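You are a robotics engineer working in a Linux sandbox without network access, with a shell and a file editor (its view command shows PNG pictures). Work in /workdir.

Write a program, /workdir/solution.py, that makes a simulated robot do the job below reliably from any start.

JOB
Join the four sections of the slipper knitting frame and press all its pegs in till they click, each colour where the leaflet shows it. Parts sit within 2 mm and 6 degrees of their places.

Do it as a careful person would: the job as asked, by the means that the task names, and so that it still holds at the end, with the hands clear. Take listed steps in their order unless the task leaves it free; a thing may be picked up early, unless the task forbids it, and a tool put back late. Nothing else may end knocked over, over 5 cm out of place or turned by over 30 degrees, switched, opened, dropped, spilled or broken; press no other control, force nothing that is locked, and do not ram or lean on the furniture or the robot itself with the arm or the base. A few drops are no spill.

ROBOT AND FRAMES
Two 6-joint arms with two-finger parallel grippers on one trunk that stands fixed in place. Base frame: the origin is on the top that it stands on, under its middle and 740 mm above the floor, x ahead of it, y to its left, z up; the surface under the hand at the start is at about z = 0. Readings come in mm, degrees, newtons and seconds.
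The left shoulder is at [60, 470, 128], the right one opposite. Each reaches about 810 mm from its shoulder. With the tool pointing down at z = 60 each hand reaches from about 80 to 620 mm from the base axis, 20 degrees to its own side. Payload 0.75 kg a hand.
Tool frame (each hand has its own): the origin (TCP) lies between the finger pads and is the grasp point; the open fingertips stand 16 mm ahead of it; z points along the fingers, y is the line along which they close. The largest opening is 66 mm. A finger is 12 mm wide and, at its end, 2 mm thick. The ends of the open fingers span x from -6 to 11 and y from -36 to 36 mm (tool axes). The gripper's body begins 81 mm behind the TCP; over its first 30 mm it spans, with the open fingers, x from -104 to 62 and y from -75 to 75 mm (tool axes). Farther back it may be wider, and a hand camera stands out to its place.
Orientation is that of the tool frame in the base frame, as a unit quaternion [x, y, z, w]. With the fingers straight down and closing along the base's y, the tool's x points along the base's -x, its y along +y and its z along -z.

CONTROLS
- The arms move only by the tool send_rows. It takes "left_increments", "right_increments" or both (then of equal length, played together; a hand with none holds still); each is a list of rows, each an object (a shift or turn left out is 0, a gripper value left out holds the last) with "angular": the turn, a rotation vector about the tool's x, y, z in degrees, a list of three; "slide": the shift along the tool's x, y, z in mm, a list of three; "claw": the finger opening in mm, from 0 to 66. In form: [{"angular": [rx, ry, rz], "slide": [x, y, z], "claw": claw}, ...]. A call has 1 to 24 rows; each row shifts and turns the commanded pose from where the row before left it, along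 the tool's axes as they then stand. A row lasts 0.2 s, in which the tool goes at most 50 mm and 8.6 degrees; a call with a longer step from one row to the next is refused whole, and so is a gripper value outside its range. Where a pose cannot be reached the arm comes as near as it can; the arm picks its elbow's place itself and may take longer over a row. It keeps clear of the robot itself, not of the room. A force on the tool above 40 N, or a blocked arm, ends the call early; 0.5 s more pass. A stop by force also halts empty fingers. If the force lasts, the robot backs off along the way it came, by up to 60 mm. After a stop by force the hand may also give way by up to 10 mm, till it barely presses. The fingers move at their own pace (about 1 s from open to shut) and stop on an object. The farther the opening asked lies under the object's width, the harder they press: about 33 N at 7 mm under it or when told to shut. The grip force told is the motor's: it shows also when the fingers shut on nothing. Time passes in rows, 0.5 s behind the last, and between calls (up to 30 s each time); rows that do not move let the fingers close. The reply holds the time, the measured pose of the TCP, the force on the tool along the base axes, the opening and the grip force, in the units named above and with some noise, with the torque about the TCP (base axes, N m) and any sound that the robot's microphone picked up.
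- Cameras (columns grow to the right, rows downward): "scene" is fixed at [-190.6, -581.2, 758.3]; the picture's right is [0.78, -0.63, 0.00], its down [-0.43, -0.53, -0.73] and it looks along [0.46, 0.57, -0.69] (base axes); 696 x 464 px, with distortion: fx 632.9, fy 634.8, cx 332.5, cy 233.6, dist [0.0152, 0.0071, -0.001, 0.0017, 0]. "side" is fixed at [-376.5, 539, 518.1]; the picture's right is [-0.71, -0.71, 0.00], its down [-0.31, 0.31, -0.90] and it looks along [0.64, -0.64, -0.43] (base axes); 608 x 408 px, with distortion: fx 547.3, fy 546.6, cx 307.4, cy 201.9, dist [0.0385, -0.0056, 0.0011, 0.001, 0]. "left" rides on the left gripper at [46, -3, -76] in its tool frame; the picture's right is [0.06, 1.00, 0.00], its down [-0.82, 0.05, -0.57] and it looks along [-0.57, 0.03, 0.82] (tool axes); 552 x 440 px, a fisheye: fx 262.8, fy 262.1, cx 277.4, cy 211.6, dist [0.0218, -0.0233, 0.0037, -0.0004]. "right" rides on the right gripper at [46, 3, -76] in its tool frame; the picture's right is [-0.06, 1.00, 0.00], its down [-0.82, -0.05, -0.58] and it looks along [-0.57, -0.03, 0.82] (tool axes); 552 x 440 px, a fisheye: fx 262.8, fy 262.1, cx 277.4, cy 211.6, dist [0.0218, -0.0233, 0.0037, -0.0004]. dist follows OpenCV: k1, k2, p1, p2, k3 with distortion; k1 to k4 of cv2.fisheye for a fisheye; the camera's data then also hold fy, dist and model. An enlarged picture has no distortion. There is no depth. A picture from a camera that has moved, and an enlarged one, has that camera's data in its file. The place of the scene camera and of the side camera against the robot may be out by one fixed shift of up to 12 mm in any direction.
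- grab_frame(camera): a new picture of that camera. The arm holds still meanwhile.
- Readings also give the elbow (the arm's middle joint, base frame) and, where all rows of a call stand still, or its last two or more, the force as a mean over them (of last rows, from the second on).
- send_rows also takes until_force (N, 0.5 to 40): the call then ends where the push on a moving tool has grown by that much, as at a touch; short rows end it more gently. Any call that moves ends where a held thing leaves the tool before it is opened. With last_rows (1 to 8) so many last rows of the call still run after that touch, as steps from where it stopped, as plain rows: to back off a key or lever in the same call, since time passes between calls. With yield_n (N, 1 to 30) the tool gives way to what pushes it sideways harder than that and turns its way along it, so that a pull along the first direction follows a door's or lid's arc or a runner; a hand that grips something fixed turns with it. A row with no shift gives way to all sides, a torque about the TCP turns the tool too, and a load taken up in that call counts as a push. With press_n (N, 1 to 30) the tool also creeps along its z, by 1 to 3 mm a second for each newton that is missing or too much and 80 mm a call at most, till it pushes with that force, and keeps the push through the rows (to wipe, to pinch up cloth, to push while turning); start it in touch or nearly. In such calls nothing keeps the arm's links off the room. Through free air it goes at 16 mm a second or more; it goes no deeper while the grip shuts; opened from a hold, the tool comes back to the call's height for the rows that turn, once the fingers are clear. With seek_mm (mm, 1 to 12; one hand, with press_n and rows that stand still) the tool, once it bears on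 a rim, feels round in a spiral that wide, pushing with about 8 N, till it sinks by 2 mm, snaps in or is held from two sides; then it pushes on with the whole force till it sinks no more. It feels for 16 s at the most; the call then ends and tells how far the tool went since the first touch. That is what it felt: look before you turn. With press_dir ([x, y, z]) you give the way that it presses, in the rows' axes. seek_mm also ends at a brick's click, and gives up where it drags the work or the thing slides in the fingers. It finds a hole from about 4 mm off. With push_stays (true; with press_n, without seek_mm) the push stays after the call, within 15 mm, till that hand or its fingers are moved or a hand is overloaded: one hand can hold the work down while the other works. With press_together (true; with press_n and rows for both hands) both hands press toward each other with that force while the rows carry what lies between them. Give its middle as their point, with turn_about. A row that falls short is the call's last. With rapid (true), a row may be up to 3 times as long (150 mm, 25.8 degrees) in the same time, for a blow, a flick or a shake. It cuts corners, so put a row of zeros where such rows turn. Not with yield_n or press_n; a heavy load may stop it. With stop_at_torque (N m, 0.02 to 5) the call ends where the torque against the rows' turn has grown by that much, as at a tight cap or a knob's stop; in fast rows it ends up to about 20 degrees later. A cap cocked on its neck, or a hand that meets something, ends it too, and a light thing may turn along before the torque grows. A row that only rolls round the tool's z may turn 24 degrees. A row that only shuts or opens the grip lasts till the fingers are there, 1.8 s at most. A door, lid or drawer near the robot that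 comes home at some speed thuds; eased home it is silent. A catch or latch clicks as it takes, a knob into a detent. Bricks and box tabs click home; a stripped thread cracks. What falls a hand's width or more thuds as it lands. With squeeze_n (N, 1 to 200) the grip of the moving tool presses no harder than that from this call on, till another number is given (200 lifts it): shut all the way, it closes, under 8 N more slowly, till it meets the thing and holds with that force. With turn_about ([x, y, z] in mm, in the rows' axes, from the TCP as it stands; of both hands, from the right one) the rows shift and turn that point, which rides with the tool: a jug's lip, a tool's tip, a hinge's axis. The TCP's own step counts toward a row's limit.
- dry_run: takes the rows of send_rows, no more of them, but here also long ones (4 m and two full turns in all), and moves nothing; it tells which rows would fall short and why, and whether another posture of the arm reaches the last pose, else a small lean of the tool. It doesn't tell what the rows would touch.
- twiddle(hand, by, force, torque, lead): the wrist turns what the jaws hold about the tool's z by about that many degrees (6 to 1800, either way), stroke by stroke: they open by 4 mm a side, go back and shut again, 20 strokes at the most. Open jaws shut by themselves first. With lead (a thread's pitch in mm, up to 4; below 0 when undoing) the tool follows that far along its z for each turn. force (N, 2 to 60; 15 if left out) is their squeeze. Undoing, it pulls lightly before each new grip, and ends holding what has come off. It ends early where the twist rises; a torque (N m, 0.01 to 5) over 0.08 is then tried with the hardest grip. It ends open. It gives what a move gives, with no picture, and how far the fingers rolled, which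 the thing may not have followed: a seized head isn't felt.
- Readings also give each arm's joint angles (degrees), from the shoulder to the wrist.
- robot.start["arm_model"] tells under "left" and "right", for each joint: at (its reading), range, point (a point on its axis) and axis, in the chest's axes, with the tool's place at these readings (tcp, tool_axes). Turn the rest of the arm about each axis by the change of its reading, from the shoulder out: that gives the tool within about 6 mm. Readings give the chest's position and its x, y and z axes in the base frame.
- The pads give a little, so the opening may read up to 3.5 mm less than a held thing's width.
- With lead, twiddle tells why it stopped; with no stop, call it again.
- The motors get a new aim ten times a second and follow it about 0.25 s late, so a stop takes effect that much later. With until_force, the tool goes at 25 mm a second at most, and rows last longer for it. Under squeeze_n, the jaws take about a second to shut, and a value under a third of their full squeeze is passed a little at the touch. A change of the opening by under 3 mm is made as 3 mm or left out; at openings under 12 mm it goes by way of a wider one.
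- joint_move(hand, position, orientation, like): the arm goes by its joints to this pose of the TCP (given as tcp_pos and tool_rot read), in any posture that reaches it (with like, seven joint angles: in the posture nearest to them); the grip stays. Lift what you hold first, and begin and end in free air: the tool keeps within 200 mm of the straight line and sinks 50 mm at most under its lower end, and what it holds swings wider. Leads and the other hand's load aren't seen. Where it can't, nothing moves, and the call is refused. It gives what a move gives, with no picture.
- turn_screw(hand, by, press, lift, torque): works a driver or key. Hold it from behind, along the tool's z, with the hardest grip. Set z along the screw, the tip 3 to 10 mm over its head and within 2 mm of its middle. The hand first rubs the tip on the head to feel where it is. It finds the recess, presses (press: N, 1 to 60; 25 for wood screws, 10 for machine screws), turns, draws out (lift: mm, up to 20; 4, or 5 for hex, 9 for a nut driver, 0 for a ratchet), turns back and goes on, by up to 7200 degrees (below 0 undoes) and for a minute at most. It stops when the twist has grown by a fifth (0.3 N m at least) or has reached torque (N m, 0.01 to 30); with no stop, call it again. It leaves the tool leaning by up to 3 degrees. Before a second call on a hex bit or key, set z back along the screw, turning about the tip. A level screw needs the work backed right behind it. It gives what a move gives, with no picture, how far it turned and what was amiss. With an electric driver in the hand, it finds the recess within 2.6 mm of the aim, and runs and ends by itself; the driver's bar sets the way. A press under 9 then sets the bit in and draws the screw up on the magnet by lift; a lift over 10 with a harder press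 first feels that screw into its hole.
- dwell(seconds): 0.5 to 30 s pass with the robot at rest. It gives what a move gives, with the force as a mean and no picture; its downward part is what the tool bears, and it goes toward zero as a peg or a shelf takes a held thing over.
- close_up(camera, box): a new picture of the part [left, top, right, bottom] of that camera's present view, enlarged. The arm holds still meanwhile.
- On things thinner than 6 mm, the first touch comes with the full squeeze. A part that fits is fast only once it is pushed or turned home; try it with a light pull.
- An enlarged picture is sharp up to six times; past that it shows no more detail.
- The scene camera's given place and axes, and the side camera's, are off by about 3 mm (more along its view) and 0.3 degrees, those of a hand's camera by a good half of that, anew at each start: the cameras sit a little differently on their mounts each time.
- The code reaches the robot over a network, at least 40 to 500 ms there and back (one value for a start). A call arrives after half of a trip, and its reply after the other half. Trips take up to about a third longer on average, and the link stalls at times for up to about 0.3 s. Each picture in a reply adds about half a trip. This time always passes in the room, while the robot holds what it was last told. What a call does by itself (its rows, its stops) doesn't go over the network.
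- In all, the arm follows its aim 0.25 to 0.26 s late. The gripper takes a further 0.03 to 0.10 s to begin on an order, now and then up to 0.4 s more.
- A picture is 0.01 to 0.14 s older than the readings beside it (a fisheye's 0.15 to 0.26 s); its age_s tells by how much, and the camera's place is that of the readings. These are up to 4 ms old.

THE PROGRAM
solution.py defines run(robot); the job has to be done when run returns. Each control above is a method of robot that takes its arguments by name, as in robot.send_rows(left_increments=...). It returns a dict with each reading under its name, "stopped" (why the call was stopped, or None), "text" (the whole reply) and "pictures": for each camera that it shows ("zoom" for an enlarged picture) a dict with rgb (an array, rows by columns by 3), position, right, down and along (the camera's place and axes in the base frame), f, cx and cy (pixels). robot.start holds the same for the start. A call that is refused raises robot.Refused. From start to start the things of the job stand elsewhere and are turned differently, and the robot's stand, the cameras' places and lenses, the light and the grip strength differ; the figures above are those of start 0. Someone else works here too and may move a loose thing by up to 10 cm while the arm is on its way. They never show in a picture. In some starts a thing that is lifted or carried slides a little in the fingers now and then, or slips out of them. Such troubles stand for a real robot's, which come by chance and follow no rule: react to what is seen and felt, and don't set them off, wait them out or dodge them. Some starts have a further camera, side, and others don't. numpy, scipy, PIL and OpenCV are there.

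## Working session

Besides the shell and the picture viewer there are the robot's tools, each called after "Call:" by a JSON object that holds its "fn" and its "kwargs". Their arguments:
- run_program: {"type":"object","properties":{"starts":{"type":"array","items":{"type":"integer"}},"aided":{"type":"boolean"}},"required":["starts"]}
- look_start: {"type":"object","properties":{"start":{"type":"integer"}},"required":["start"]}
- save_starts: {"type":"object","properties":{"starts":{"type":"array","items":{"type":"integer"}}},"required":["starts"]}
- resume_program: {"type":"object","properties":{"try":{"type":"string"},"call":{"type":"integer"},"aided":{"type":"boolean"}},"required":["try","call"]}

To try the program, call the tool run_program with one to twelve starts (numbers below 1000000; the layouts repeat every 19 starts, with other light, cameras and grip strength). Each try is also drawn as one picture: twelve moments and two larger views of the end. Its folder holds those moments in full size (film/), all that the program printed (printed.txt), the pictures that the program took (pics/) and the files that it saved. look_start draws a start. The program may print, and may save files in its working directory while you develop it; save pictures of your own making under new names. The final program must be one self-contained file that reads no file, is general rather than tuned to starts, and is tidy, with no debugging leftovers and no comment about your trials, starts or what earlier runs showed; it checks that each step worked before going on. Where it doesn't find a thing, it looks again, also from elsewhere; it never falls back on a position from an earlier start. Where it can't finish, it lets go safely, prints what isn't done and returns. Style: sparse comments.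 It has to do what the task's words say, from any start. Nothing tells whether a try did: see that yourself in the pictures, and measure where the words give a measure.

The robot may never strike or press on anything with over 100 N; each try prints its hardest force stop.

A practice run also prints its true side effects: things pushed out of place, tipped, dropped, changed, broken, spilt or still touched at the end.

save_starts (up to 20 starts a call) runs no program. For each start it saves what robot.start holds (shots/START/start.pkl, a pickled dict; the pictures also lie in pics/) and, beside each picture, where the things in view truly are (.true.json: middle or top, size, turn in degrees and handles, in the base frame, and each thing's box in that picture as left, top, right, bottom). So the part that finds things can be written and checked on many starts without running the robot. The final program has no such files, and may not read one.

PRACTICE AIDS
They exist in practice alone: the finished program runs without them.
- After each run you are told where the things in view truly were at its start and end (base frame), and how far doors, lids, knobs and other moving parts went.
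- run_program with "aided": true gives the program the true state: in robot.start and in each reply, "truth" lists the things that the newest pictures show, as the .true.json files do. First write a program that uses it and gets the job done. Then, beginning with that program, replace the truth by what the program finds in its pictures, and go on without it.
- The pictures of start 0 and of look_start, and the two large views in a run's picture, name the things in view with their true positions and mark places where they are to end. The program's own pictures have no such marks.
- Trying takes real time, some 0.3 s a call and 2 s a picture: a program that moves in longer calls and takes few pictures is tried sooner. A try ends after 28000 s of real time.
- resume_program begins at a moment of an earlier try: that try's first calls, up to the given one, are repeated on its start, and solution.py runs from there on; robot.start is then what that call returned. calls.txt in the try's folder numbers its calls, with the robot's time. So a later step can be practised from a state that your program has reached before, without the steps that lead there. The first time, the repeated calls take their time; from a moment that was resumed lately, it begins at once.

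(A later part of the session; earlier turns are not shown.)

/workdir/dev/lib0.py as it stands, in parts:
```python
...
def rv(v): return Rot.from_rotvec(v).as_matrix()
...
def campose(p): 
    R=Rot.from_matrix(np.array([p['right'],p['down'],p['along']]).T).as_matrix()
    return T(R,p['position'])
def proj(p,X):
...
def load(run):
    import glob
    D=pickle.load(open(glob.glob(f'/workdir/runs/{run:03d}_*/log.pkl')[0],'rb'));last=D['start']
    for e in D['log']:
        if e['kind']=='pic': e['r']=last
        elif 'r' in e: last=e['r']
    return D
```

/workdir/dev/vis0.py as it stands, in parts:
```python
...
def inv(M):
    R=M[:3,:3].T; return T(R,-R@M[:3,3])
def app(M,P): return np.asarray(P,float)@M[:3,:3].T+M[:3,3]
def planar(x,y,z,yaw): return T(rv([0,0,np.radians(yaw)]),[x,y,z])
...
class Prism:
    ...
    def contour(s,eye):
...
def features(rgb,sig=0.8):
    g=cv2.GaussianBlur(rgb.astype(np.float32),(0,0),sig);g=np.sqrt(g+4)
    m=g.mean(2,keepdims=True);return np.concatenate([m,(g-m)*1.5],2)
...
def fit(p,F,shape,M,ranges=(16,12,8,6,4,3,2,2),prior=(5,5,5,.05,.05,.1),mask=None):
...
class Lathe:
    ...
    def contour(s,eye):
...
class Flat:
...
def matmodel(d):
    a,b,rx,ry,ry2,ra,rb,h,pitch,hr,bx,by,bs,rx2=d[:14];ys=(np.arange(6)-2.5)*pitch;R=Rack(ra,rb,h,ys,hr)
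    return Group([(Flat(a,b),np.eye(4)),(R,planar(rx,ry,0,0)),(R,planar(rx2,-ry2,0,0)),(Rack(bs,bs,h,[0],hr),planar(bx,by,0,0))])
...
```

```bash
cd /workdir; cat > dev/m1.py <<'EOF'
import sys; sys.path.insert(0,'/workdir/dev')
from vis0 import *
import json
np.set_printoptions(precision=1,suppress=True,linewidth=200)
d=np.array([117.5,327.3,62.2,165,165,11.3,106.3,10.5,38,3.3,-20,-255,11.3,62.2]);MAT=matmodel(d)
def topview(p,C,W,xr,yr,res,z=0):
    gy,gx=np.meshgrid(np.arange(yr[1],yr[0],-res),np.arange(xr[1],xr[0],-res));G=app(W,np.stack([gx,gy,gx*0+z],-1))
    uv=proj(p,app(inv(C),G)).astype(np.float32);return cv2.remap(p['rgb'],uv[...,0],uv[...,1],1)
def findmat(p):
    C=campose(p);im=topview(p,C,np.eye(4),(-40,640),(-560,560),4,8).astype(np.float32).mean(2);v=im>0
    t,_=cv2.threshold(im[v].astype(np.uint8)[None],0,1,cv2.THRESH_OTSU);B=(im>t)*1.;Dk=(im<=t)*v*1.
    P,Tn,_=Flat(117.5,327.3).contour(None);N=np.c_[Tn[:,1],-Tn[:,0],0*Tn[:,0]];best=(0,)
    xs,ys=np.meshgrid(np.arange(160,460,4),np.arange(-160,161,4));c=np.c_[xs.ravel(),ys.ravel()]
    for yaw in range(-20,21,2):
        R=rv([0,0,np.radians(yaw)]);s=1
        for I,o in ((B,10),(Dk,-8)):
            q=c[:,None]+((P+o*N)[::3]@R.T)[:,:2];s=s*I[np.clip((640-q[...,0])/4+.5,0,169).astype(int),np.clip((560-q[...,1])/4+.5,0,279).astype(int)]
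        s=s.mean(1);k=s.argmax()
        if s[k]>best[0]:best=(s[k],planar(*c[k],8,yaw))
    M,q=fit(p,features(p['rgb'],.7),MAT,inv(C)@best[1],ranges=(8,6,4,3,2),prior=(10,10,10,.005,.005,.05));return best[0],q,M
ims=[];rel=[]
for i in list(range(24))+[35]:
    s=pickle.load(open(f'shots/{i}/start.pkl','rb'));p=s['pictures']['scene'];sc,q,M=findmat(p);W=campose(p)@M
    th={(t['name'],tuple(t['centre'])) for c in s['pictures'] for t in json.load(open(f'shots/{i}/pics/000_{c}.true.json'))['things']}
    r=app(inv(W),[t[1] for t in th]);rel.append(r)
    print(i,round(sc,2),round(q,2),W[:3,3],np.degrees(np.arctan2(W[1,0],W[0,0])).round(1),list(s['pictures'])[3:],sorted(th)[0][1],r.min(0),r.max(0))
    if i<19: ims.append(topview(p,inv(M),np.eye(4),(100,330),(-330,330),2,-8))
ims.append(ims[0]*0);a=np.vstack([np.hstack(ims[k:k+4]) for k in range(0,20,4)]);cv2.imwrite('v/a.png',cv2.resize(a,None,fx=1.25,fy=1.25)[:,:,::-1])
EOF
python3 dev/m1.py
```

```text
0 0.69 0.92 [287.  -11.9  11. ] -0.2 ['side'] (157.0, -76.0, 17.0) [-134.8 -312.    -6.6] [183.1 245.7   6.5]
1 0.93 0.78 [268.1  -8.1  15.4] -0.4 ['side'] (257.0, 161.0, 17.0) [-163.7 -289.6  -15.4] [175.7 293.    3.9]
2 0.81 0.85 [285.2 106.    7. ] 0.1 ['side'] (248.0, 69.0, 17.0) [-115.4 -378.1   -4.7] [155.4 282.1  12. ]
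3 0.84 0.97 [321.   56.3   6.5] 0.0 ['side'] (204.0, 100.0, 16.0) [-126.  -315.3    0.5] [211.  299.7  12.5]
4 0.74 0.82 [328.1  33.4   2.8] 0.1 ['side'] (263.0, -30.0, 17.0) [ -92.  -306.6    3.9] [154.4 296.4  14. ]
5 0.62 0.87 [325.7  41.9   0.2] 0.3 ['side'] (223.0, -155.0, 17.0) [-125.2 -307.9   12.3] [125.2 277.2  17.5]
6 0.67 0.5 [336.1  10.2  14.4] -0.4 ['side'] (295.0, 251.0, 17.0) [-164.4 -310.7   -8.5] [153.6 327.5   5.4]
7 0.76 0.97 [306.9 101.2   6.7] 0.8 ['side'] (287.0, 8.0, 17.0) [ -74.3 -321.9   -2.4] [206.4 255.1  11.3]
8 0.91 0.92 [232.4  42.2   1.9] -0.1 ['side'] (106.0, 229.0, 16.0) [-126.8 -369.     5.7] [121.  328.9  15.5]
9 0.75 0.73 [255.7 124.6  20.1] -0.2 ['side'] (178.0, 62.0, 17.0) [ -93.9 -425.5  -12.2] [135.2 282.3  -2. ]
10 0.65 0.87 [333.3  49.6   4.5] 0.0 ['side'] (370.0, 48.0, 17.0) [-132.2 -403.6   -0. ] [124.6 314.4  13.6]
11 0.79 0.81 [282.2  15.    2.4] -0.2 ['side'] (255.0, -77.0, 17.0) [-141.8 -368.     2.8] [130.1 319.2  14.6]
12 0.75 0.8 [274.2  -0.6   8.8] 0.0 ['side'] (159.0, 208.0, 17.0) [-126.1 -347.5   -3.4] [171.8 246.5   9. ]
13 0.85 0.93 [285.7  -5.    2.3] 0.9 ['side'] (199.0, 268.0, 17.0) [-138.3 -275.9    3.5] [136.1 350.8  14.7]
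14 0.78 0.89 [279.4 -23.8   7.1] 0.1 ['side'] (232.0, -52.0, 17.0) [-137.3 -285.4   -1.2] [154.4 355.7  10.9]
15 0.67 0.92 [325.4  36.8   4.7] 1.5 ['side'] (287.0, 109.0, 17.0) [-111.7 -297.     2.8] [138.4 345.4  12.8]
16 0.81 0.92 [282.8   1.3   7.2] -0.1 ['side'] (148.0, -267.0, 15.0) [-134.4 -398.1   -2.1] [152.5 341.8  10.3]
17 0.8 0.84 [279.   21.7   0.9] -0.1 ['side'] (151.0, -47.0, 16.0) [-127.8 -342.4    4.2] [126.6 306.4  16.4]
18 0.74 0.76 [269.7  49.   -0.8] -0.1 ['side'] (162.0, 76.0, 17.0) [-138.2 -262.6    5.6] [197.8 330.2  18. ]
19 0.84 0.73 [269.7 -24.    4.5] 0.5 ['side'] (157.0, -76.0, 17.0) [-114.8 -300.4    2.7] [196.7 259.2  12.2]
20 0.77 0.91 [270.6  -6.3   6.8] 0.2 ['side'] (257.0, 161.0, 17.0) [-165.4 -293.2   -1.2] [170.5 290.9  10.5]
21 0.89 0.87 [274.5  79.7   2. ] -0.1 ['side'] (248.0, 69.0, 17.0) [-104.2 -351.6    4.1] [166.8 308.3  17.3]
22 0.78 0.84 [339.9  50.7   4.2] -0.0 ['side'] (204.0, 100.0, 16.0) [-144.9 -310.7   -0.4] [192.2 304.2  14.3]
23 0.67 0.88 [338.7  44.9  12.6] 0.0 ['side'] (263.0, -30.0, 17.0) [-102.6 -318.    -7.5] [144.2 284.    5.4]
35 0.89 0.89 [277.7 -11.    9.2] 0.2 ['side'] (148.0, -267.0, 15.0) [-130.5 -386.4   -3.7] [156.7 353.8   8.1]
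```

View /workdir/v/a.png

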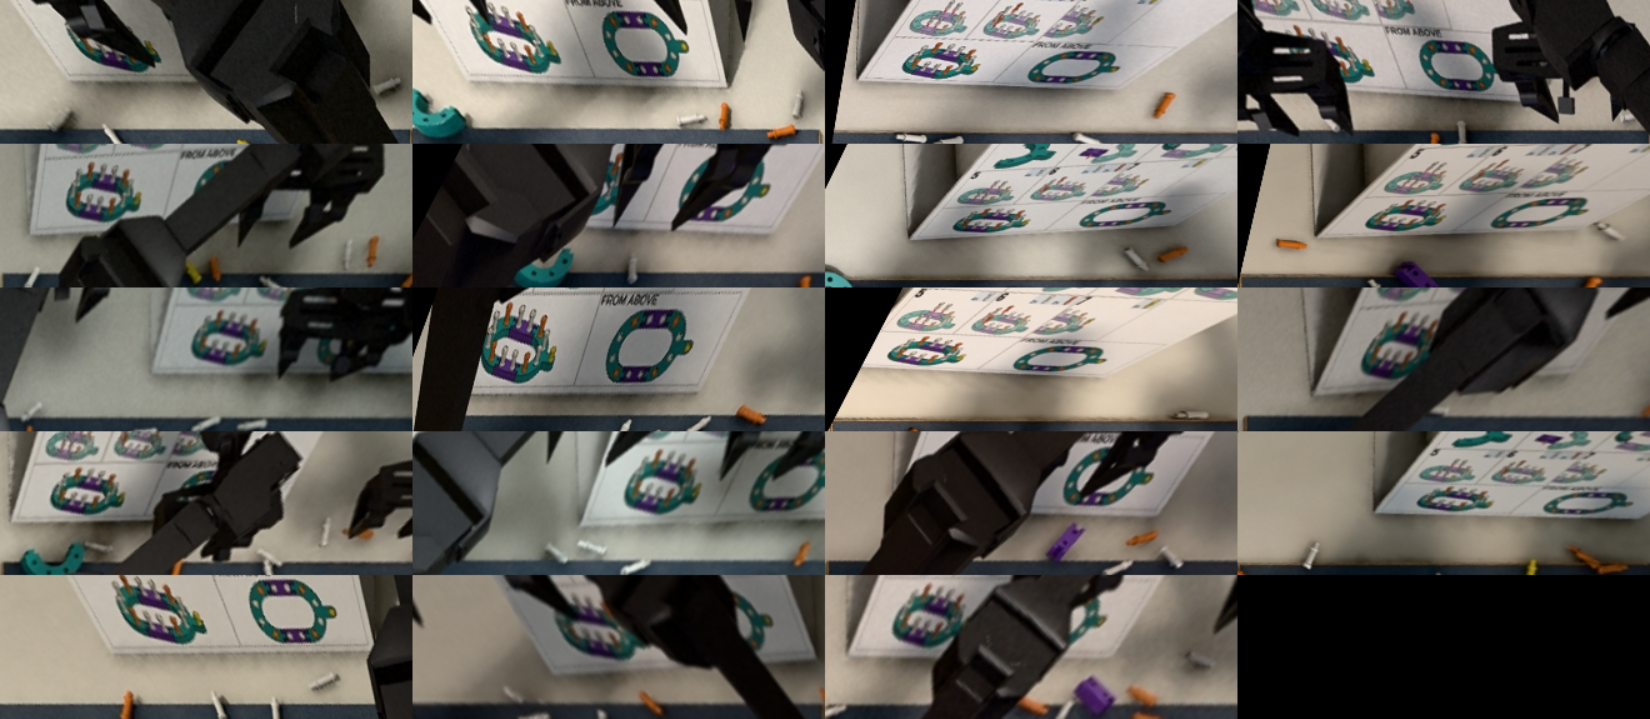

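```bash
cd /workdir; ls; ls dev; wc -l dev/*.py; cat dev/lib0.py
```

```text
dev
pics
runs
shots
solution.py
start0
v
__pycache__
a1.py
a2.py
ba.py
ba4.pkl
bb4.pkl
g1.py
g2.py
g3.pkl
g3.py
k1.pkl
k1.py
k2.py
lib0.py
m1.py
mont.py
s1.py
s2.py
vis0.py
   22 dev/a1.py
   19 dev/a2.py
   72 dev/ba.py
   37 dev/g1.py
   37 dev/g2.py
   30 dev/g3.py
   44 dev/k1.py
   30 dev/k2.py
  103 dev/lib0.py
   28 dev/m1.py
   10 dev/mont.py
   16 dev/s1.py
   19 dev/s2.py
  145 dev/vis0.py
  612 total
import numpy as np, pickle, time
from scipy.spatial.transform import Rotation as Rot
def rv(v): return Rot.from_rotvec(v).as_matrix()
def logR(R): return Rot.from_matrix(R).as_rotvec()
def T(R,p):
    M=np.eye(4);M[:3,:3]=R;M[:3,3]=p;return M
def down(yaw,tilt=0):
    # tilt>0: camera side goes up (tool points toward -facing direction)
    return rv([0,0,np.radians(yaw)])@np.diag([-1.,1,-1])@rv([0,np.radians(tilt),0])
J=[0,1,3,4,5,6]
class Kin:
    def __init__(s,m,chest=(0,0,128.)):
        s.q0=np.radians(np.array(m['at'])[J]); s.pt=np.array(m['point'])[J]+chest
        s.ax=np.array(m['axis'])[J]; s.ax/=np.linalg.norm(s.ax,axis=1)[:,None]
        R=Rot.from_matrix(np.array(m['tool_axes']).T).as_matrix()
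        s.M=T(R,np.array(m['tcp'])+chest); s.lim=np.radians(np.array(m['range'])[J])
    def fk(s,q,jac=False):
        A=np.eye(4);ax=[];pt=[]
        for i in range(6):
            ax.append(A[:3,:3]@s.ax[i]);pt.append(A[:3,:3]@s.pt[i]+A[:3,3])
            R=rv(s.ax[i]*(q[i]-s.q0[i]));A=A@T(R,s.pt[i]-R@s.pt[i])
        A=A@s.M
        if not jac: return A
        ax=np.array(ax);pt=np.array(pt)
        return A,np.vstack([np.cross(ax,A[:3,3]-pt).T,ax.T])
    def ik(s,M,q):
        q=q.copy()
        for _ in range(60):
            A,Jm=s.fk(q,True)
            e=np.r_[M[:3,3]-A[:3,3],200*logR(M[:3,:3]@A[:3,:3].T)]
            if np.abs(e).max()<1e-3: return q,True
            Jm[3:]*=200
            d=np.linalg.solve(Jm.T@Jm+np.eye(6)*4,Jm.T@e)
            q+=d*min(1,0.3/np.abs(d).max())
        return q,False
class Arm:
    def __init__(s,robot,side,log):
        s.robot=robot;s.side=side;s.kin=Kin(robot.start['arm_model'][side]) if 'arm_model' in robot.start else None;s.r=robot.start;s.log=log
        s.cmd=s.meas()
    def meas(s): return T(Rot.from_quat(s.r[s.side+'_tool_rot']).as_matrix(),s.r[s.side+'_tcp_pos'])
    def q(s): return np.radians(np.array(s.r[s.side+'_joint angles'])[J])
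    def send(s,poses,claw=None,**kw):
        rows=[]
        for M in poses:
            D=np.linalg.inv(s.cmd)@M; s.cmd=M
            row={'slide':[float(x) for x in D[:3,3]],'angular':[float(x) for x in np.degrees(logR(D[:3,:3]))]}
            if claw is not None: row['claw']=claw
            rows.append(row)
        for i in range(0,len(rows),24):
            s.r=s.robot.send_rows(**{s.side+'_increments':rows[i:i+24]},**kw)
            if s.r['stopped']: print('STOP',s.r['stopped'])
        s.log.append(dict(kind='move',side=s.side,cmd=s.cmd.copy(),r={k:v for k,v in s.r.items() if k!='pictures'}))
        return s.r
    def line(s,M,step=35,ang=8,A=None):
        A=s.cmd if A is None else A
        w=logR(A[:3,:3].T@M[:3,:3]);d=M[:3,3]-A[:3,3]
        n=max(1,int(np.ceil(max(np.linalg.norm(d)/step,np.degrees(np.linalg.norm(w))/ang))))
        return [T(A[:3,:3]@rv(w*k/n),A[:3,3]+d*k/n) for k in range(1,n+1)]
    def go(s,M,claw=None,step=35,ang=8,**kw): return s.send(s.line(M,step,ang),claw,**kw)
    def shot(s,box=None,cam=None,tag=''):
        cam=cam or s.side
        r=s.robot.grab_frame(camera=cam) if box is None else s.robot.close_up(camera=cam,box=[int(b) for b in box])
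        p=r['pictures'][cam if box is None else 'zoom']
        s.log.append(dict(kind='pic',side=s.side,cam=cam,tag=tag,box=box,pic=p,cmd=s.cmd.copy(),r={k:v for k,v in s.r.items() if k!='pictures'},truth=r.get('truth')))
        return p
import cv2
def campose(p): 
    R=Rot.from_matrix(np.array([p['right'],p['down'],p['along']]).T).as_matrix()
    return T(R,p['position'])
def proj(p,X):
    X=np.asarray(X,float);x,y,z=X[...,0],X[...,1],X[...,2]
    m=p.get('model')
    if m=='fisheye':
        r=np.hypot(x,y)+1e-12;th=np.arctan2(r,z);k=p['dist'];t2=th*th
        d=th*(1+t2*(k[0]+t2*(k[1]+t2*(k[2]+t2*k[3]))))/r
        a,b=x*d,y*d
    else:
        a,b=x/z,y/z
        if m=='radial':
            k1,k2,p1,p2,k3=p['dist'];r2=a*a+b*b;g=1+r2*(k1+r2*(k2+r2*k3))
            a,b=a*g+2*p1*a*b+p2*(r2+2*a*a),b*g+p1*(r2+2*b*b)+2*p2*a*b
    return np.stack([p['f']*a+p['cx'],p.get('fy',p['f'])*b+p['cy']],-1)
def rays(p,uv):
    uv=np.asarray(uv,float);a=(uv[...,0]-p['cx'])/p['f'];b=(uv[...,1]-p['cy'])/p.get('fy',p['f'])
    m=p.get('model')
    if m=='fisheye':
        r=np.hypot(a,b)+1e-12;th=r.copy();k=p['dist']
        for _ in range(12):
            t2=th*th;th=np.minimum(r/(1+t2*(k[0]+t2*(k[1]+t2*(k[2]+t2*k[3])))),1.6)
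        return np.stack([a/r*np.sin(th),b/r*np.sin(th),np.cos(th)],-1)
    if m=='radial':
        k1,k2,p1,p2,k3=p['dist'];a0,b0=a,b
        for _ in range(8):
            r2=a*a+b*b;g=1+r2*(k1+r2*(k2+r2*k3))
            a,b=(a0-2*p1*a*b-p2*(r2+2*a*a))/g,(b0-p1*(r2+2*b*b)-2*p2*a*b)/g
    v=np.stack([a,b,np.ones_like(a)],-1);return v/np.linalg.norm(v,axis=-1,keepdims=True)
def load(run):
    import glob
    D=pickle.load(open(glob.glob(f'/workdir/runs/{run:03d}_*/log.pkl')[0],'rb'));last=D['start']
    for e in D['log']:
        if e['kind']=='pic': e['r']=last
        elif 'r' in e: last=e['r']
    return D
```

```bash
cd /workdir; cat dev/vis0.py; cat dev/m1.py; cat dev/k2.py; cat dev/mont.py
```

```text
from lib0 import *
def inv(M):
    R=M[:3,:3].T; return T(R,-R@M[:3,3])
def app(M,P): return np.asarray(P,float)@M[:3,:3].T+M[:3,3]
def planar(x,y,z,yaw): return T(rv([0,0,np.radians(yaw)]),[x,y,z])
def arc(r,a,b,n,c=(0,0)):
    t=np.radians(np.linspace(a,b,n)); return [(c[0]+r*np.cos(u),c[1]+r*np.sin(u)) for u in t]
class Prism:
    def __init__(s,poly,h,holes=(),hr=3.7,step=1.2,counts=None,c=0.4,bottom=True):
        s.poly=P=np.array(poly,float);s.h=h;s.c=c;s.holes=np.array(holes,float).reshape(-1,2);s.hr=hr;s.bottom=bottom
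        D=np.roll(P,-1,0)-P;L=np.linalg.norm(D,axis=1)
        s.counts=np.maximum(1,np.round(L/step)).astype(int) if counts is None else counts
        s.p=np.vstack([a+d*((np.arange(k)+.5)/k)[:,None] for a,d,k in zip(P,D,s.counts)])
        s.t=np.repeat(D/L[:,None],s.counts,0);s.n=np.c_[s.t[:,1],-s.t[:,0]]
        s.lo=P.min(0)-1;s.mask=np.zeros(((P.max(0)-s.lo+1)[::-1]*4).astype(int),np.uint8)
        cv2.fillPoly(s.mask,[np.round((P-s.lo)*4*16).astype(np.int32)],1,shift=4);s.mask=cv2.erode(s.mask,np.ones((3,3)))
    def hides(s,P,eye):
        d=eye-P;out=np.zeros(len(P),bool)
        for z in np.linspace(0.5,s.h-0.7,12):
            k=(z-P[:,2])/d[:,2];q=((P[:,:2]+k[:,None]*d[:,:2]-s.lo)*4).round().astype(int)
            ok=(k>0)&(k<1)&(q>=0).all(1)&(q[:,0]<s.mask.shape[1])&(q[:,1]<s.mask.shape[0])
            out[ok]|=s.mask[q[ok,1],q[ok,0]]>0
        return out
    def contour(s,eye):
        c,h=s.c,s.h;N=len(s.p);f=((eye[:2]-s.p)*s.n).sum(1);up=eye[2]-h
        ins=np.where(f>0,c/2,np.where(-f>up,c,0))
        top=np.c_[s.p-s.n*ins[:,None],h-c+ins];t=np.c_[s.t,np.zeros(N)]
        insb=np.where(f>eye[2],c,0);bot=np.c_[s.p-s.n*insb[:,None],c-insb]
        vb=(f>0)&~s.hides(bot,eye)&s.bottom
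        a=np.linspace(0,2*np.pi,16,endpoint=False);u=np.c_[np.cos(a),np.sin(a),0*a]
        hp=(np.c_[s.holes,np.full(len(s.holes),h-c)][:,None]+s.hr*u).reshape(-1,3);ht=np.tile(np.c_[u[:,1],-u[:,0],0*a],(len(s.holes),1))
        kind=np.r_[np.where(f>0,1,0),np.where(vb,0,-1),np.full(len(hp),2)]
        return np.vstack([top,bot,hp]),np.vstack([t,t,ht]),kind
def straight(d):
    L,W,dep,m,b,hx,hr=d[:7]
    half=[(L,-W),(L,-m),(L-dep,-b),(L-dep,b),(L,m),(L,W)]
    return half+[(-x,-y) for x,y in half],[(hx,0),(-hx,0)],hr
def end(d,lug):
    Ro,Ri,tl,nk,tp,Rh,a1,a2,hr,lx,lw,lr=d[:12];Rm=36
    ten=lambda y:[(0,y+nk),(-tl,y+tp),(-tl,y-tp),(0,y-nk)]
    if lug:
        a=np.degrees(np.arcsin(lw/Ro));o=arc(Ro,-90,-a,30)+arc(lw,-90,90,16,(lr,0))+arc(Ro,a,90,30)
    else:o=arc(Ro,-90,90,70)
    H=[(Rh*np.cos(np.radians(t)),Rh*np.sin(np.radians(t))) for t in (-a2,-a1,a1,a2)]+([(lx,0)] if lug else [])
    return o+ten(Rm)+arc(Ri,90,-90,40)+ten(-Rm),H,hr
def features(rgb,sig=0.8):
    g=cv2.GaussianBlur(rgb.astype(np.float32),(0,0),sig);g=np.sqrt(g+4)
    m=g.mean(2,keepdims=True);return np.concatenate([m,(g-m)*1.5],2)
def find_edges(F,uv,nv,R,sig):
    t=np.arange(-R-1,R+1.01,1.0);tv=np.c_[-nv[:,1],nv[:,0]];S=0
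    for o in (-1.2,0,1.2):
        q=(uv[:,None]+t[:,None]*nv[:,None]+o*tv[:,None]).astype(np.float32)
        S=S+cv2.remap(F,q[...,0],q[...,1],cv2.INTER_LINEAR,borderMode=cv2.BORDER_REPLICATE)/3
    g=np.linalg.norm(S[:,1:]-S[:,:-1],axis=2);tm=(t[1:]+t[:-1])/2
    pk=(g[:,1:-1]>=g[:,:-2])&(g[:,1:-1]>g[:,2:]);sc=np.where(pk,np.sqrt(g[:,1:-1])*np.exp(-.5*(tm[1:-1]/sig)**2),0)
    k=sc.argmax(1)+1;i=np.arange(len(uv));a,b,c=g[i,k-1],g[i,k],g[i,k+1]
    return tm[k]+np.clip(.5*(a-c)/np.minimum(a-2*b+c,-1e-6),-.5,.5),np.where(sc.max(1)>0,b,0)
def measure(p,F,shape,M,R,sig,mask=None):
    P,Tn,kind=shape.contour(inv(M)[:3,3]);X=app(M,P);uv=proj(p,X);d=proj(p,X+0.05*Tn@M[:3,:3].T)-uv
    nv=np.c_[-d[:,1],d[:,0]]/(np.linalg.norm(d,axis=1)[:,None]+1e-12);h,w=F.shape[:2]
    ok=(kind>=0)&(X[:,2]>5)&(uv[:,0]>3)&(uv[:,0]<w-4)&(uv[:,1]>3)&(uv[:,1]<h-4)
    if mask is not None: ok[ok]&=mask[uv[ok,1].astype(int),uv[ok,0].astype(int)]>0
    i=np.where(ok)[0]
    if len(i)==0: return i,uv[i],nv[i],np.zeros(0),kind[i],P[i]
    off,g=find_edges(F,uv[i],nv[i],R,sig)
    wt=np.clip((g-0.06)/0.2,0,1)*np.where(kind[i]==1,0.4,1)
    return i,uv[i]+off[:,None]*nv[i],nv[i],wt,kind[i],P[i]
def nudge(M,x): return M@T(rv(x[3:6]),x[:3])
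def fit(p,F,shape,M,ranges=(16,12,8,6,4,3,2,2),prior=(5,5,5,.05,.05,.1),mask=None):
    M0=M;W=1/np.array(prior)**2
    for R in ranges:
        i,q,nv,wt,kind,P=measure(p,F,shape,M,R,R*.7,mask)
        for _ in range(3):
            res=lambda x:((proj(p,app(nudge(M,x),P))-q)*nv).sum(1)
            r=res(np.zeros(6));Jm=np.array([(res(np.eye(6)[k]*1e-4)-r)/1e-4 for k in range(6)]).T
            w=wt/(1+(r/(R*.3))**2)**2/ max(1,R*.3)**2
            Dm=inv(M0)@M;e=np.r_[Dm[:3,3],logR(Dm[:3,:3])]
            M=nudge(M,-np.linalg.solve(Jm.T@(Jm*w[:,None])+np.diag(W),Jm.T@(w*r)+W*e))
    return M,float(np.mean((np.abs(r)<1)&(wt>0))) if len(r) else 0
def draw(p,items,k=1.5):
    im=cv2.resize((255*(p['rgb']/255.)**.7).astype(np.uint8),None,fx=k,fy=k,interpolation=cv2.INTER_CUBIC)
    for shape,M in items:
        P,_,kind=shape.contour(inv(M)[:3,3]);X=app(M,P)
        for u,kd,z in zip(proj(p,X),kind,X[:,2]):
            if kd>=0 and z>5 and abs(u).max()<5000: cv2.circle(im,tuple(np.round(((u+.5)*k-.5)*8).astype(int)),8,[(255,0,0),(255,255,0),(0,255,0)][kd],-1,cv2.LINE_AA,3)
    return im
class Lathe:
    def __init__(s,prof):
        s.prof=np.array(prof,float);d=np.diff(s.prof,axis=0);s.d=d;s.len=np.linalg.norm(d,axis=1);s.nrm=np.c_[d[:,1],-d[:,0]]/s.len[:,None]
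    def hides(s,P,eye,margin=-0.12):
        d=eye-P;d/=np.linalg.norm(d,axis=1)[:,None];Q=P[:,None]+d[:,None]*np.arange(0.8,45,0.8)[:,None]
        r=np.interp(Q[...,2],s.prof[1:-1,1]+np.arange(len(s.prof)-2)*1e-6,s.prof[1:-1,0],left=-9,right=-9)
        return (np.hypot(Q[...,0],Q[...,1])<r+margin).any(1)
    def contour(s,eye):
        rho=np.hypot(eye[0],eye[1])+1e-9;az=np.arctan2(eye[1],eye[0]);P=[];Tn=[];K=[]
        for (r,z),(dr,dz),(nr,nz),n in zip(s.prof[1:-1],s.d[1:-1],s.nrm[1:-1],s.cnt[1:-1] if hasattr(s,'cnt') else np.ceil(s.len[1:-1]/0.8).astype(int)):
            c=(r*nr-nz*(eye[2]-z))/(nr*rho) if abs(nr)>1e-6 else 2
            k=(np.arange(n)+.5)/n
            for sg in (1,-1):
                a=az+sg*np.arccos(np.clip(c,-1,1));u=np.array([np.cos(a),np.sin(a)])
                P.append(np.c_[(r+k*dr)[:,None]*u,z+k*dz]);Tn.append(np.tile(np.r_[dr*u,dz]*-sg/np.hypot(dr,dz),(n,1)));K.append(np.full(n,0 if abs(c)<1 else -1))
        a=az+np.linspace(0,2*np.pi,36,endpoint=False);u=np.c_[np.cos(a),np.sin(a)]
        for j in range(1,len(s.prof)-1):
            r,z=s.prof[j];f=[nr*(rho*np.cos(a-az)-r)+nz*(eye[2]-z)>0 for nr,nz in s.nrm[j-1:j+1]]
            convex=s.d[j-1,0]*s.d[j,1]-s.d[j-1,1]*s.d[j,0]>0
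            P.append(np.c_[r*u,np.full(36,z)]);Tn.append(np.c_[u[:,1],-u[:,0],0*a]*np.where(f[0],1,-1)[:,None]);K.append(np.where((f[0]!=f[1])&convex,0,np.where(f[0]&f[1],3,-1)))
        P,Tn,K=np.vstack(P),np.vstack(Tn),np.concatenate(K);K[s.hides(P,eye)]=-1;K[K==3]=-1
        return P,Tn,K
def peg(d,short=0):
    rs,ch,zs,rc,zc,zb,rb,zn,zh,rh,zt,rt,L=d[:13]
    return [(0,0),(rs-ch,0),(rs,ch),(rs,zs),(rc,zs),(rc,zc),(rb,zb),(rb,zn-short),(rh,zh-short),(rh,zt-short),(rt,L-short),(0,L-short)]
def rect(a,b): return [(a,-b),(a,b),(-a,b),(-a,-b)]
class Group:
    def __init__(s,parts): s.parts=parts
    def contour(s,eye):
        o=[]
        for sh,M in s.parts:
            P,Tn,K=sh.contour(app(inv(M),eye));o.append((app(M,P),Tn@M[:3,:3].T,K))
        return tuple(np.concatenate(z) for z in zip(*o))
class Flat:
    def __init__(s,a,b):
        k=np.linspace(-.98,.98,100);j=np.linspace(-.95,.95,36)
        s.P=np.vstack([np.c_[k*0+a,k*b,k*0],np.c_[k*0-a,k*b,k*0],np.c_[j*a,j*0+b,j*0],np.c_[j*a,j*0-b,j*0]]);s.T=np.repeat([[0,1,0],[0,-1,0],[-1,0,0],[1,0,0.]],[100,100,36,36],0)
    def contour(s,eye): return s.P,s.T,np.zeros(len(s.P),int)
class Rack:
    def __init__(s,a,b,h,ys,hr):
        s.h=h;s.hr=hr;s.ys=np.array(ys,float);n=36 if len(ys)>1 else 4;k=np.linspace(-1,1,n+2)[1:-1];j=np.linspace(-.6,.6,4)
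        s.p=np.vstack([np.c_[k*0+a,k*b],np.c_[k*0-a,k*b],np.c_[j*a,j*0+b],np.c_[j*a,j*0-b]]);s.n=np.repeat([[1,0],[-1,0],[0,1],[0,-1.]],[n,n,4,4],0)
    def contour(s,eye):
        f=((eye[:2]-s.p)*s.n).sum(1);P=np.c_[s.p,np.where(f>0,0,s.h)];t=np.c_[-s.n[:,1],s.n[:,0],0*f]
        a=np.linspace(0,2*np.pi,8,endpoint=False);u=np.c_[np.cos(a),np.sin(a),0*a]
        hp=(np.c_[0*s.ys,s.ys,0*s.ys+s.h][:,None]+s.hr*u).reshape(-1,3)
        return np.vstack([P,hp]),np.vstack([t,np.tile(np.c_[u[:,1],-u[:,0],0*a],(len(s.ys),1))]),np.r_[np.where(f>0,1,0),np.full(len(hp),2)]
def matmodel(d):
    a,b,rx,ry,ry2,ra,rb,h,pitch,hr,bx,by,bs,rx2=d[:14];ys=(np.arange(6)-2.5)*pitch;R=Rack(ra,rb,h,ys,hr)
    return Group([(Flat(a,b),np.eye(4)),(R,planar(rx,ry,0,0)),(R,planar(rx2,-ry2,0,0)),(Rack(bs,bs,h,[0],hr),planar(bx,by,0,0))])
def reading(r,s): return T(Rot.from_quat(r[s+'_tool_rot']).as_matrix(),r[s+'_tcp_pos'])
def gravity(kin,q):
    A=np.eye(4);ax=[];pt=[]
    for i in range(6):
        ax.append(A[:3,:3]@kin.ax[i]);pt.append(A[:3,:3]@kin.pt[i]+A[:3,3])
        R=rv(kin.ax[i]*(q[i]-kin.q0[i]));A=A@T(R,kin.pt[i]-R@kin.pt[i])
    A=A@kin.M
    ms=[(1,.79,pt[1]+.74*(pt[2]-pt[1])),(2,.32,pt[2]+.35*(pt[4]-pt[2])),(3,.41,pt[2]+.84*(pt[4]-pt[2])),(4,.12,app(A,[-10,0,-153])),(5,.42,app(A,[-34,0,-106])),(5,.17,app(A,[0,0,-55]))]
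    return np.array([sum(m*np.cross(c-pt[i],[0,0,-9.81e-3])@ax[i] for k,m,c in ms if k>=i) for i in range(6)])
import sys; sys.path.insert(0,'/workdir/dev')
from vis0 import *
import json
np.set_printoptions(precision=1,suppress=True,linewidth=200)
d=np.array([117.5,327.3,62.2,165,165,11.3,106.3,10.5,38,3.3,-20,-255,11.3,62.2]);MAT=matmodel(d)
def topview(p,C,W,xr,yr,res,z=0):
    gy,gx=np.meshgrid(np.arange(yr[1],yr[0],-res),np.arange(xr[1],xr[0],-res));G=app(W,np.stack([gx,gy,gx*0+z],-1))
    uv=proj(p,app(inv(C),G)).astype(np.float32);return cv2.remap(p['rgb'],uv[...,0],uv[...,1],1)
def findmat(p):
    C=campose(p);im=topview(p,C,np.eye(4),(-40,640),(-560,560),4,8).astype(np.float32).mean(2);v=im>0
    t,_=cv2.threshold(im[v].astype(np.uint8)[None],0,1,cv2.THRESH_OTSU);B=(im>t)*1.;Dk=(im<=t)*v*1.
    P,Tn,_=Flat(117.5,327.3).contour(None);N=np.c_[Tn[:,1],-Tn[:,0],0*Tn[:,0]];best=(0,)
    xs,ys=np.meshgrid(np.arange(160,460,4),np.arange(-160,161,4));c=np.c_[xs.ravel(),ys.ravel()]
    for yaw in range(-20,21,2):
        R=rv([0,0,np.radians(yaw)]);s=1
        for I,o in ((B,10),(Dk,-8)):
            q=c[:,None]+((P+o*N)[::3]@R.T)[:,:2];s=s*I[np.clip((640-q[...,0])/4+.5,0,169).astype(int),np.clip((560-q[...,1])/4+.5,0,279).astype(int)]
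        s=s.mean(1);k=s.argmax()
        if s[k]>best[0]:best=(s[k],planar(*c[k],8,yaw))
    M,q=fit(p,features(p['rgb'],.7),MAT,inv(C)@best[1],ranges=(8,6,4,3,2),prior=(10,10,10,.005,.005,.05));return best[0],q,M
ims=[];rel=[]
for i in list(range(24))+[35]:
    s=pickle.load(open(f'shots/{i}/start.pkl','rb'));p=s['pictures']['scene'];sc,q,M=findmat(p);W=campose(p)@M
    th={(t['name'],tuple(t['centre'])) for c in s['pictures'] for t in json.load(open(f'shots/{i}/pics/000_{c}.true.json'))['things']}
    r=app(inv(W),[t[1] for t in th]);rel.append(r)
    print(i,round(sc,2),round(q,2),W[:3,3],np.degrees(np.arctan2(W[1,0],W[0,0])).round(1),list(s['pictures'])[3:],sorted(th)[0][1],r.min(0),r.max(0))
    if i<19: ims.append(topview(p,inv(M),np.eye(4),(100,330),(-330,330),2,-8))
ims.append(ims[0]*0);a=np.vstack([np.hstack(ims[k:k+4]) for k in range(0,20,4)]);cv2.imwrite('v/a.png',cv2.resize(a,None,fx=1.25,fy=1.25)[:,:,::-1])
import sys; sys.path.insert(0,'/workdir/dev')
from vis0 import *
from scipy.optimize import least_squares
np.set_printoptions(precision=2,suppress=True,linewidth=200)
K=pickle.load(open('dev/k1.pkl','rb'));data=[d for d in K['data'] if d['ok']];X=K['X'];D=load(4)
kin={s:Kin(D['start']['arm_model'][s]) for s in ('left','right')}
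def model(y,d,use):
    y=y*use;dq=np.radians(y[:6]+y[6:12]*(d['tau']-[0,5,3,0,0,0])+y[12:18]*np.tanh(d['tau']/.05)+y[30:36]*np.tanh(np.degrees(d['qc']-d['q'])*3)+y[36:42]*(d['q']-kin[d['s']].q0)+y[42:48]*np.sin(d['q'])+y[48:54]*np.cos(d['q']))
    b=kin[d['s']].pt[0];Bm=T(np.eye(3),b)@nudge(np.eye(4),np.r_[y[24:27],np.radians(y[27:30])])@T(np.eye(3),-b)
    return nudge(Bm@kin[d['s']].fk(d['q']+dq)@X[d['s']],np.r_[y[18:21],np.radians(y[21:24])])
for d in data: d['L']=np.linalg.inv(np.linalg.cholesky(d['cov']*.5+np.diag([.2**2]*3+[.0005**2]*3)))
def go(name,groups):
    use=np.zeros(54)
    for g in groups: use[6*g:6*g+6]=1
    idx=np.where(np.r_[1,1,1,1,use,use])[0]
    def res(z,raw=False):
        x=np.zeros(112);x[idx]=z;W=planar(x[0]+289,x[1]-11,8,x[2]);o=[]
        for d in data:
            M=d['M'].copy();M[:3,3]*=1+x[3]/1000;C=model(x[4+54*(d['s']=='left'):][:54],d,use)
            E=inv(C)@W@inv(M) if raw else inv(M)@inv(C)@W;e=np.r_[E[:3,3],logR(E[:3,:3])]
            o.append(e*[1,1,1,57.3,57.3,57.3] if raw else d['L']@e)
        if raw: return np.array(o),x
        return np.r_[np.concatenate(o),x[4:]/np.tile(np.r_[[3]*6,[1]*6,[.5]*6,2,2,2,.3,.3,.3,5,5,5,1,1,1,[.5]*6,[1]*18],2)]
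    z=np.zeros(len(idx));w=1
    for it in range(4):
        r=res(z);w=1 if it==0 else 1/np.sqrt(1+(r/3)**2)
        if it<2: Jm=np.array([(res(z+np.eye(len(z))[k]*1e-3)-r)/1e-3 for k in range(len(z))]).T
        z=z-np.linalg.lstsq(Jm*np.c_[w*np.ones(len(r))],r*w,rcond=None)[0]
    r,x=res(z,True);print(name,'cost',np.sum(np.log1p(res(z)**2)).round(),'mad',np.median(abs(r),0)*1.48,x[:4]);print(np.hstack([x[4:58].reshape(-1,6)[groups],x[58:].reshape(-1,6)[groups]]))
go('off+cam',[0,3]);go('off+flex+cam',[0,1,3]);go('off+flex+lash+cam',[0,1,2,3]);go('+base',[0,1,2,3,4]);go('+dir',[0,1,2,3,4,5]);go('+gain',[0,1,2,3,4,6,7,8])
import cv2,numpy as np
def mont(ims,fn,cols=3,size=552,labels=None):
    out=[]
    for k,i in enumerate(ims):
        s=size/max(i.shape[:2]);i=cv2.resize(i,None,fx=s,fy=s,interpolation=cv2.INTER_AREA if s<1 else cv2.INTER_CUBIC)
        o=np.zeros((size,size,3),np.uint8);o[:i.shape[0],:i.shape[1]]=i[:size,:size]
        if labels is not None: cv2.putText(o,str(labels[k]),(5,18),0,.55,(255,0,255),2)
        out.append(o)
    while len(out)%cols: out.append(out[0]*0)
    cv2.imwrite('/workdir/v/'+fn,np.vstack([np.hstack(out[i:i+cols]) for i in range(0,len(out),cols)])[:,:,::-1])
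```

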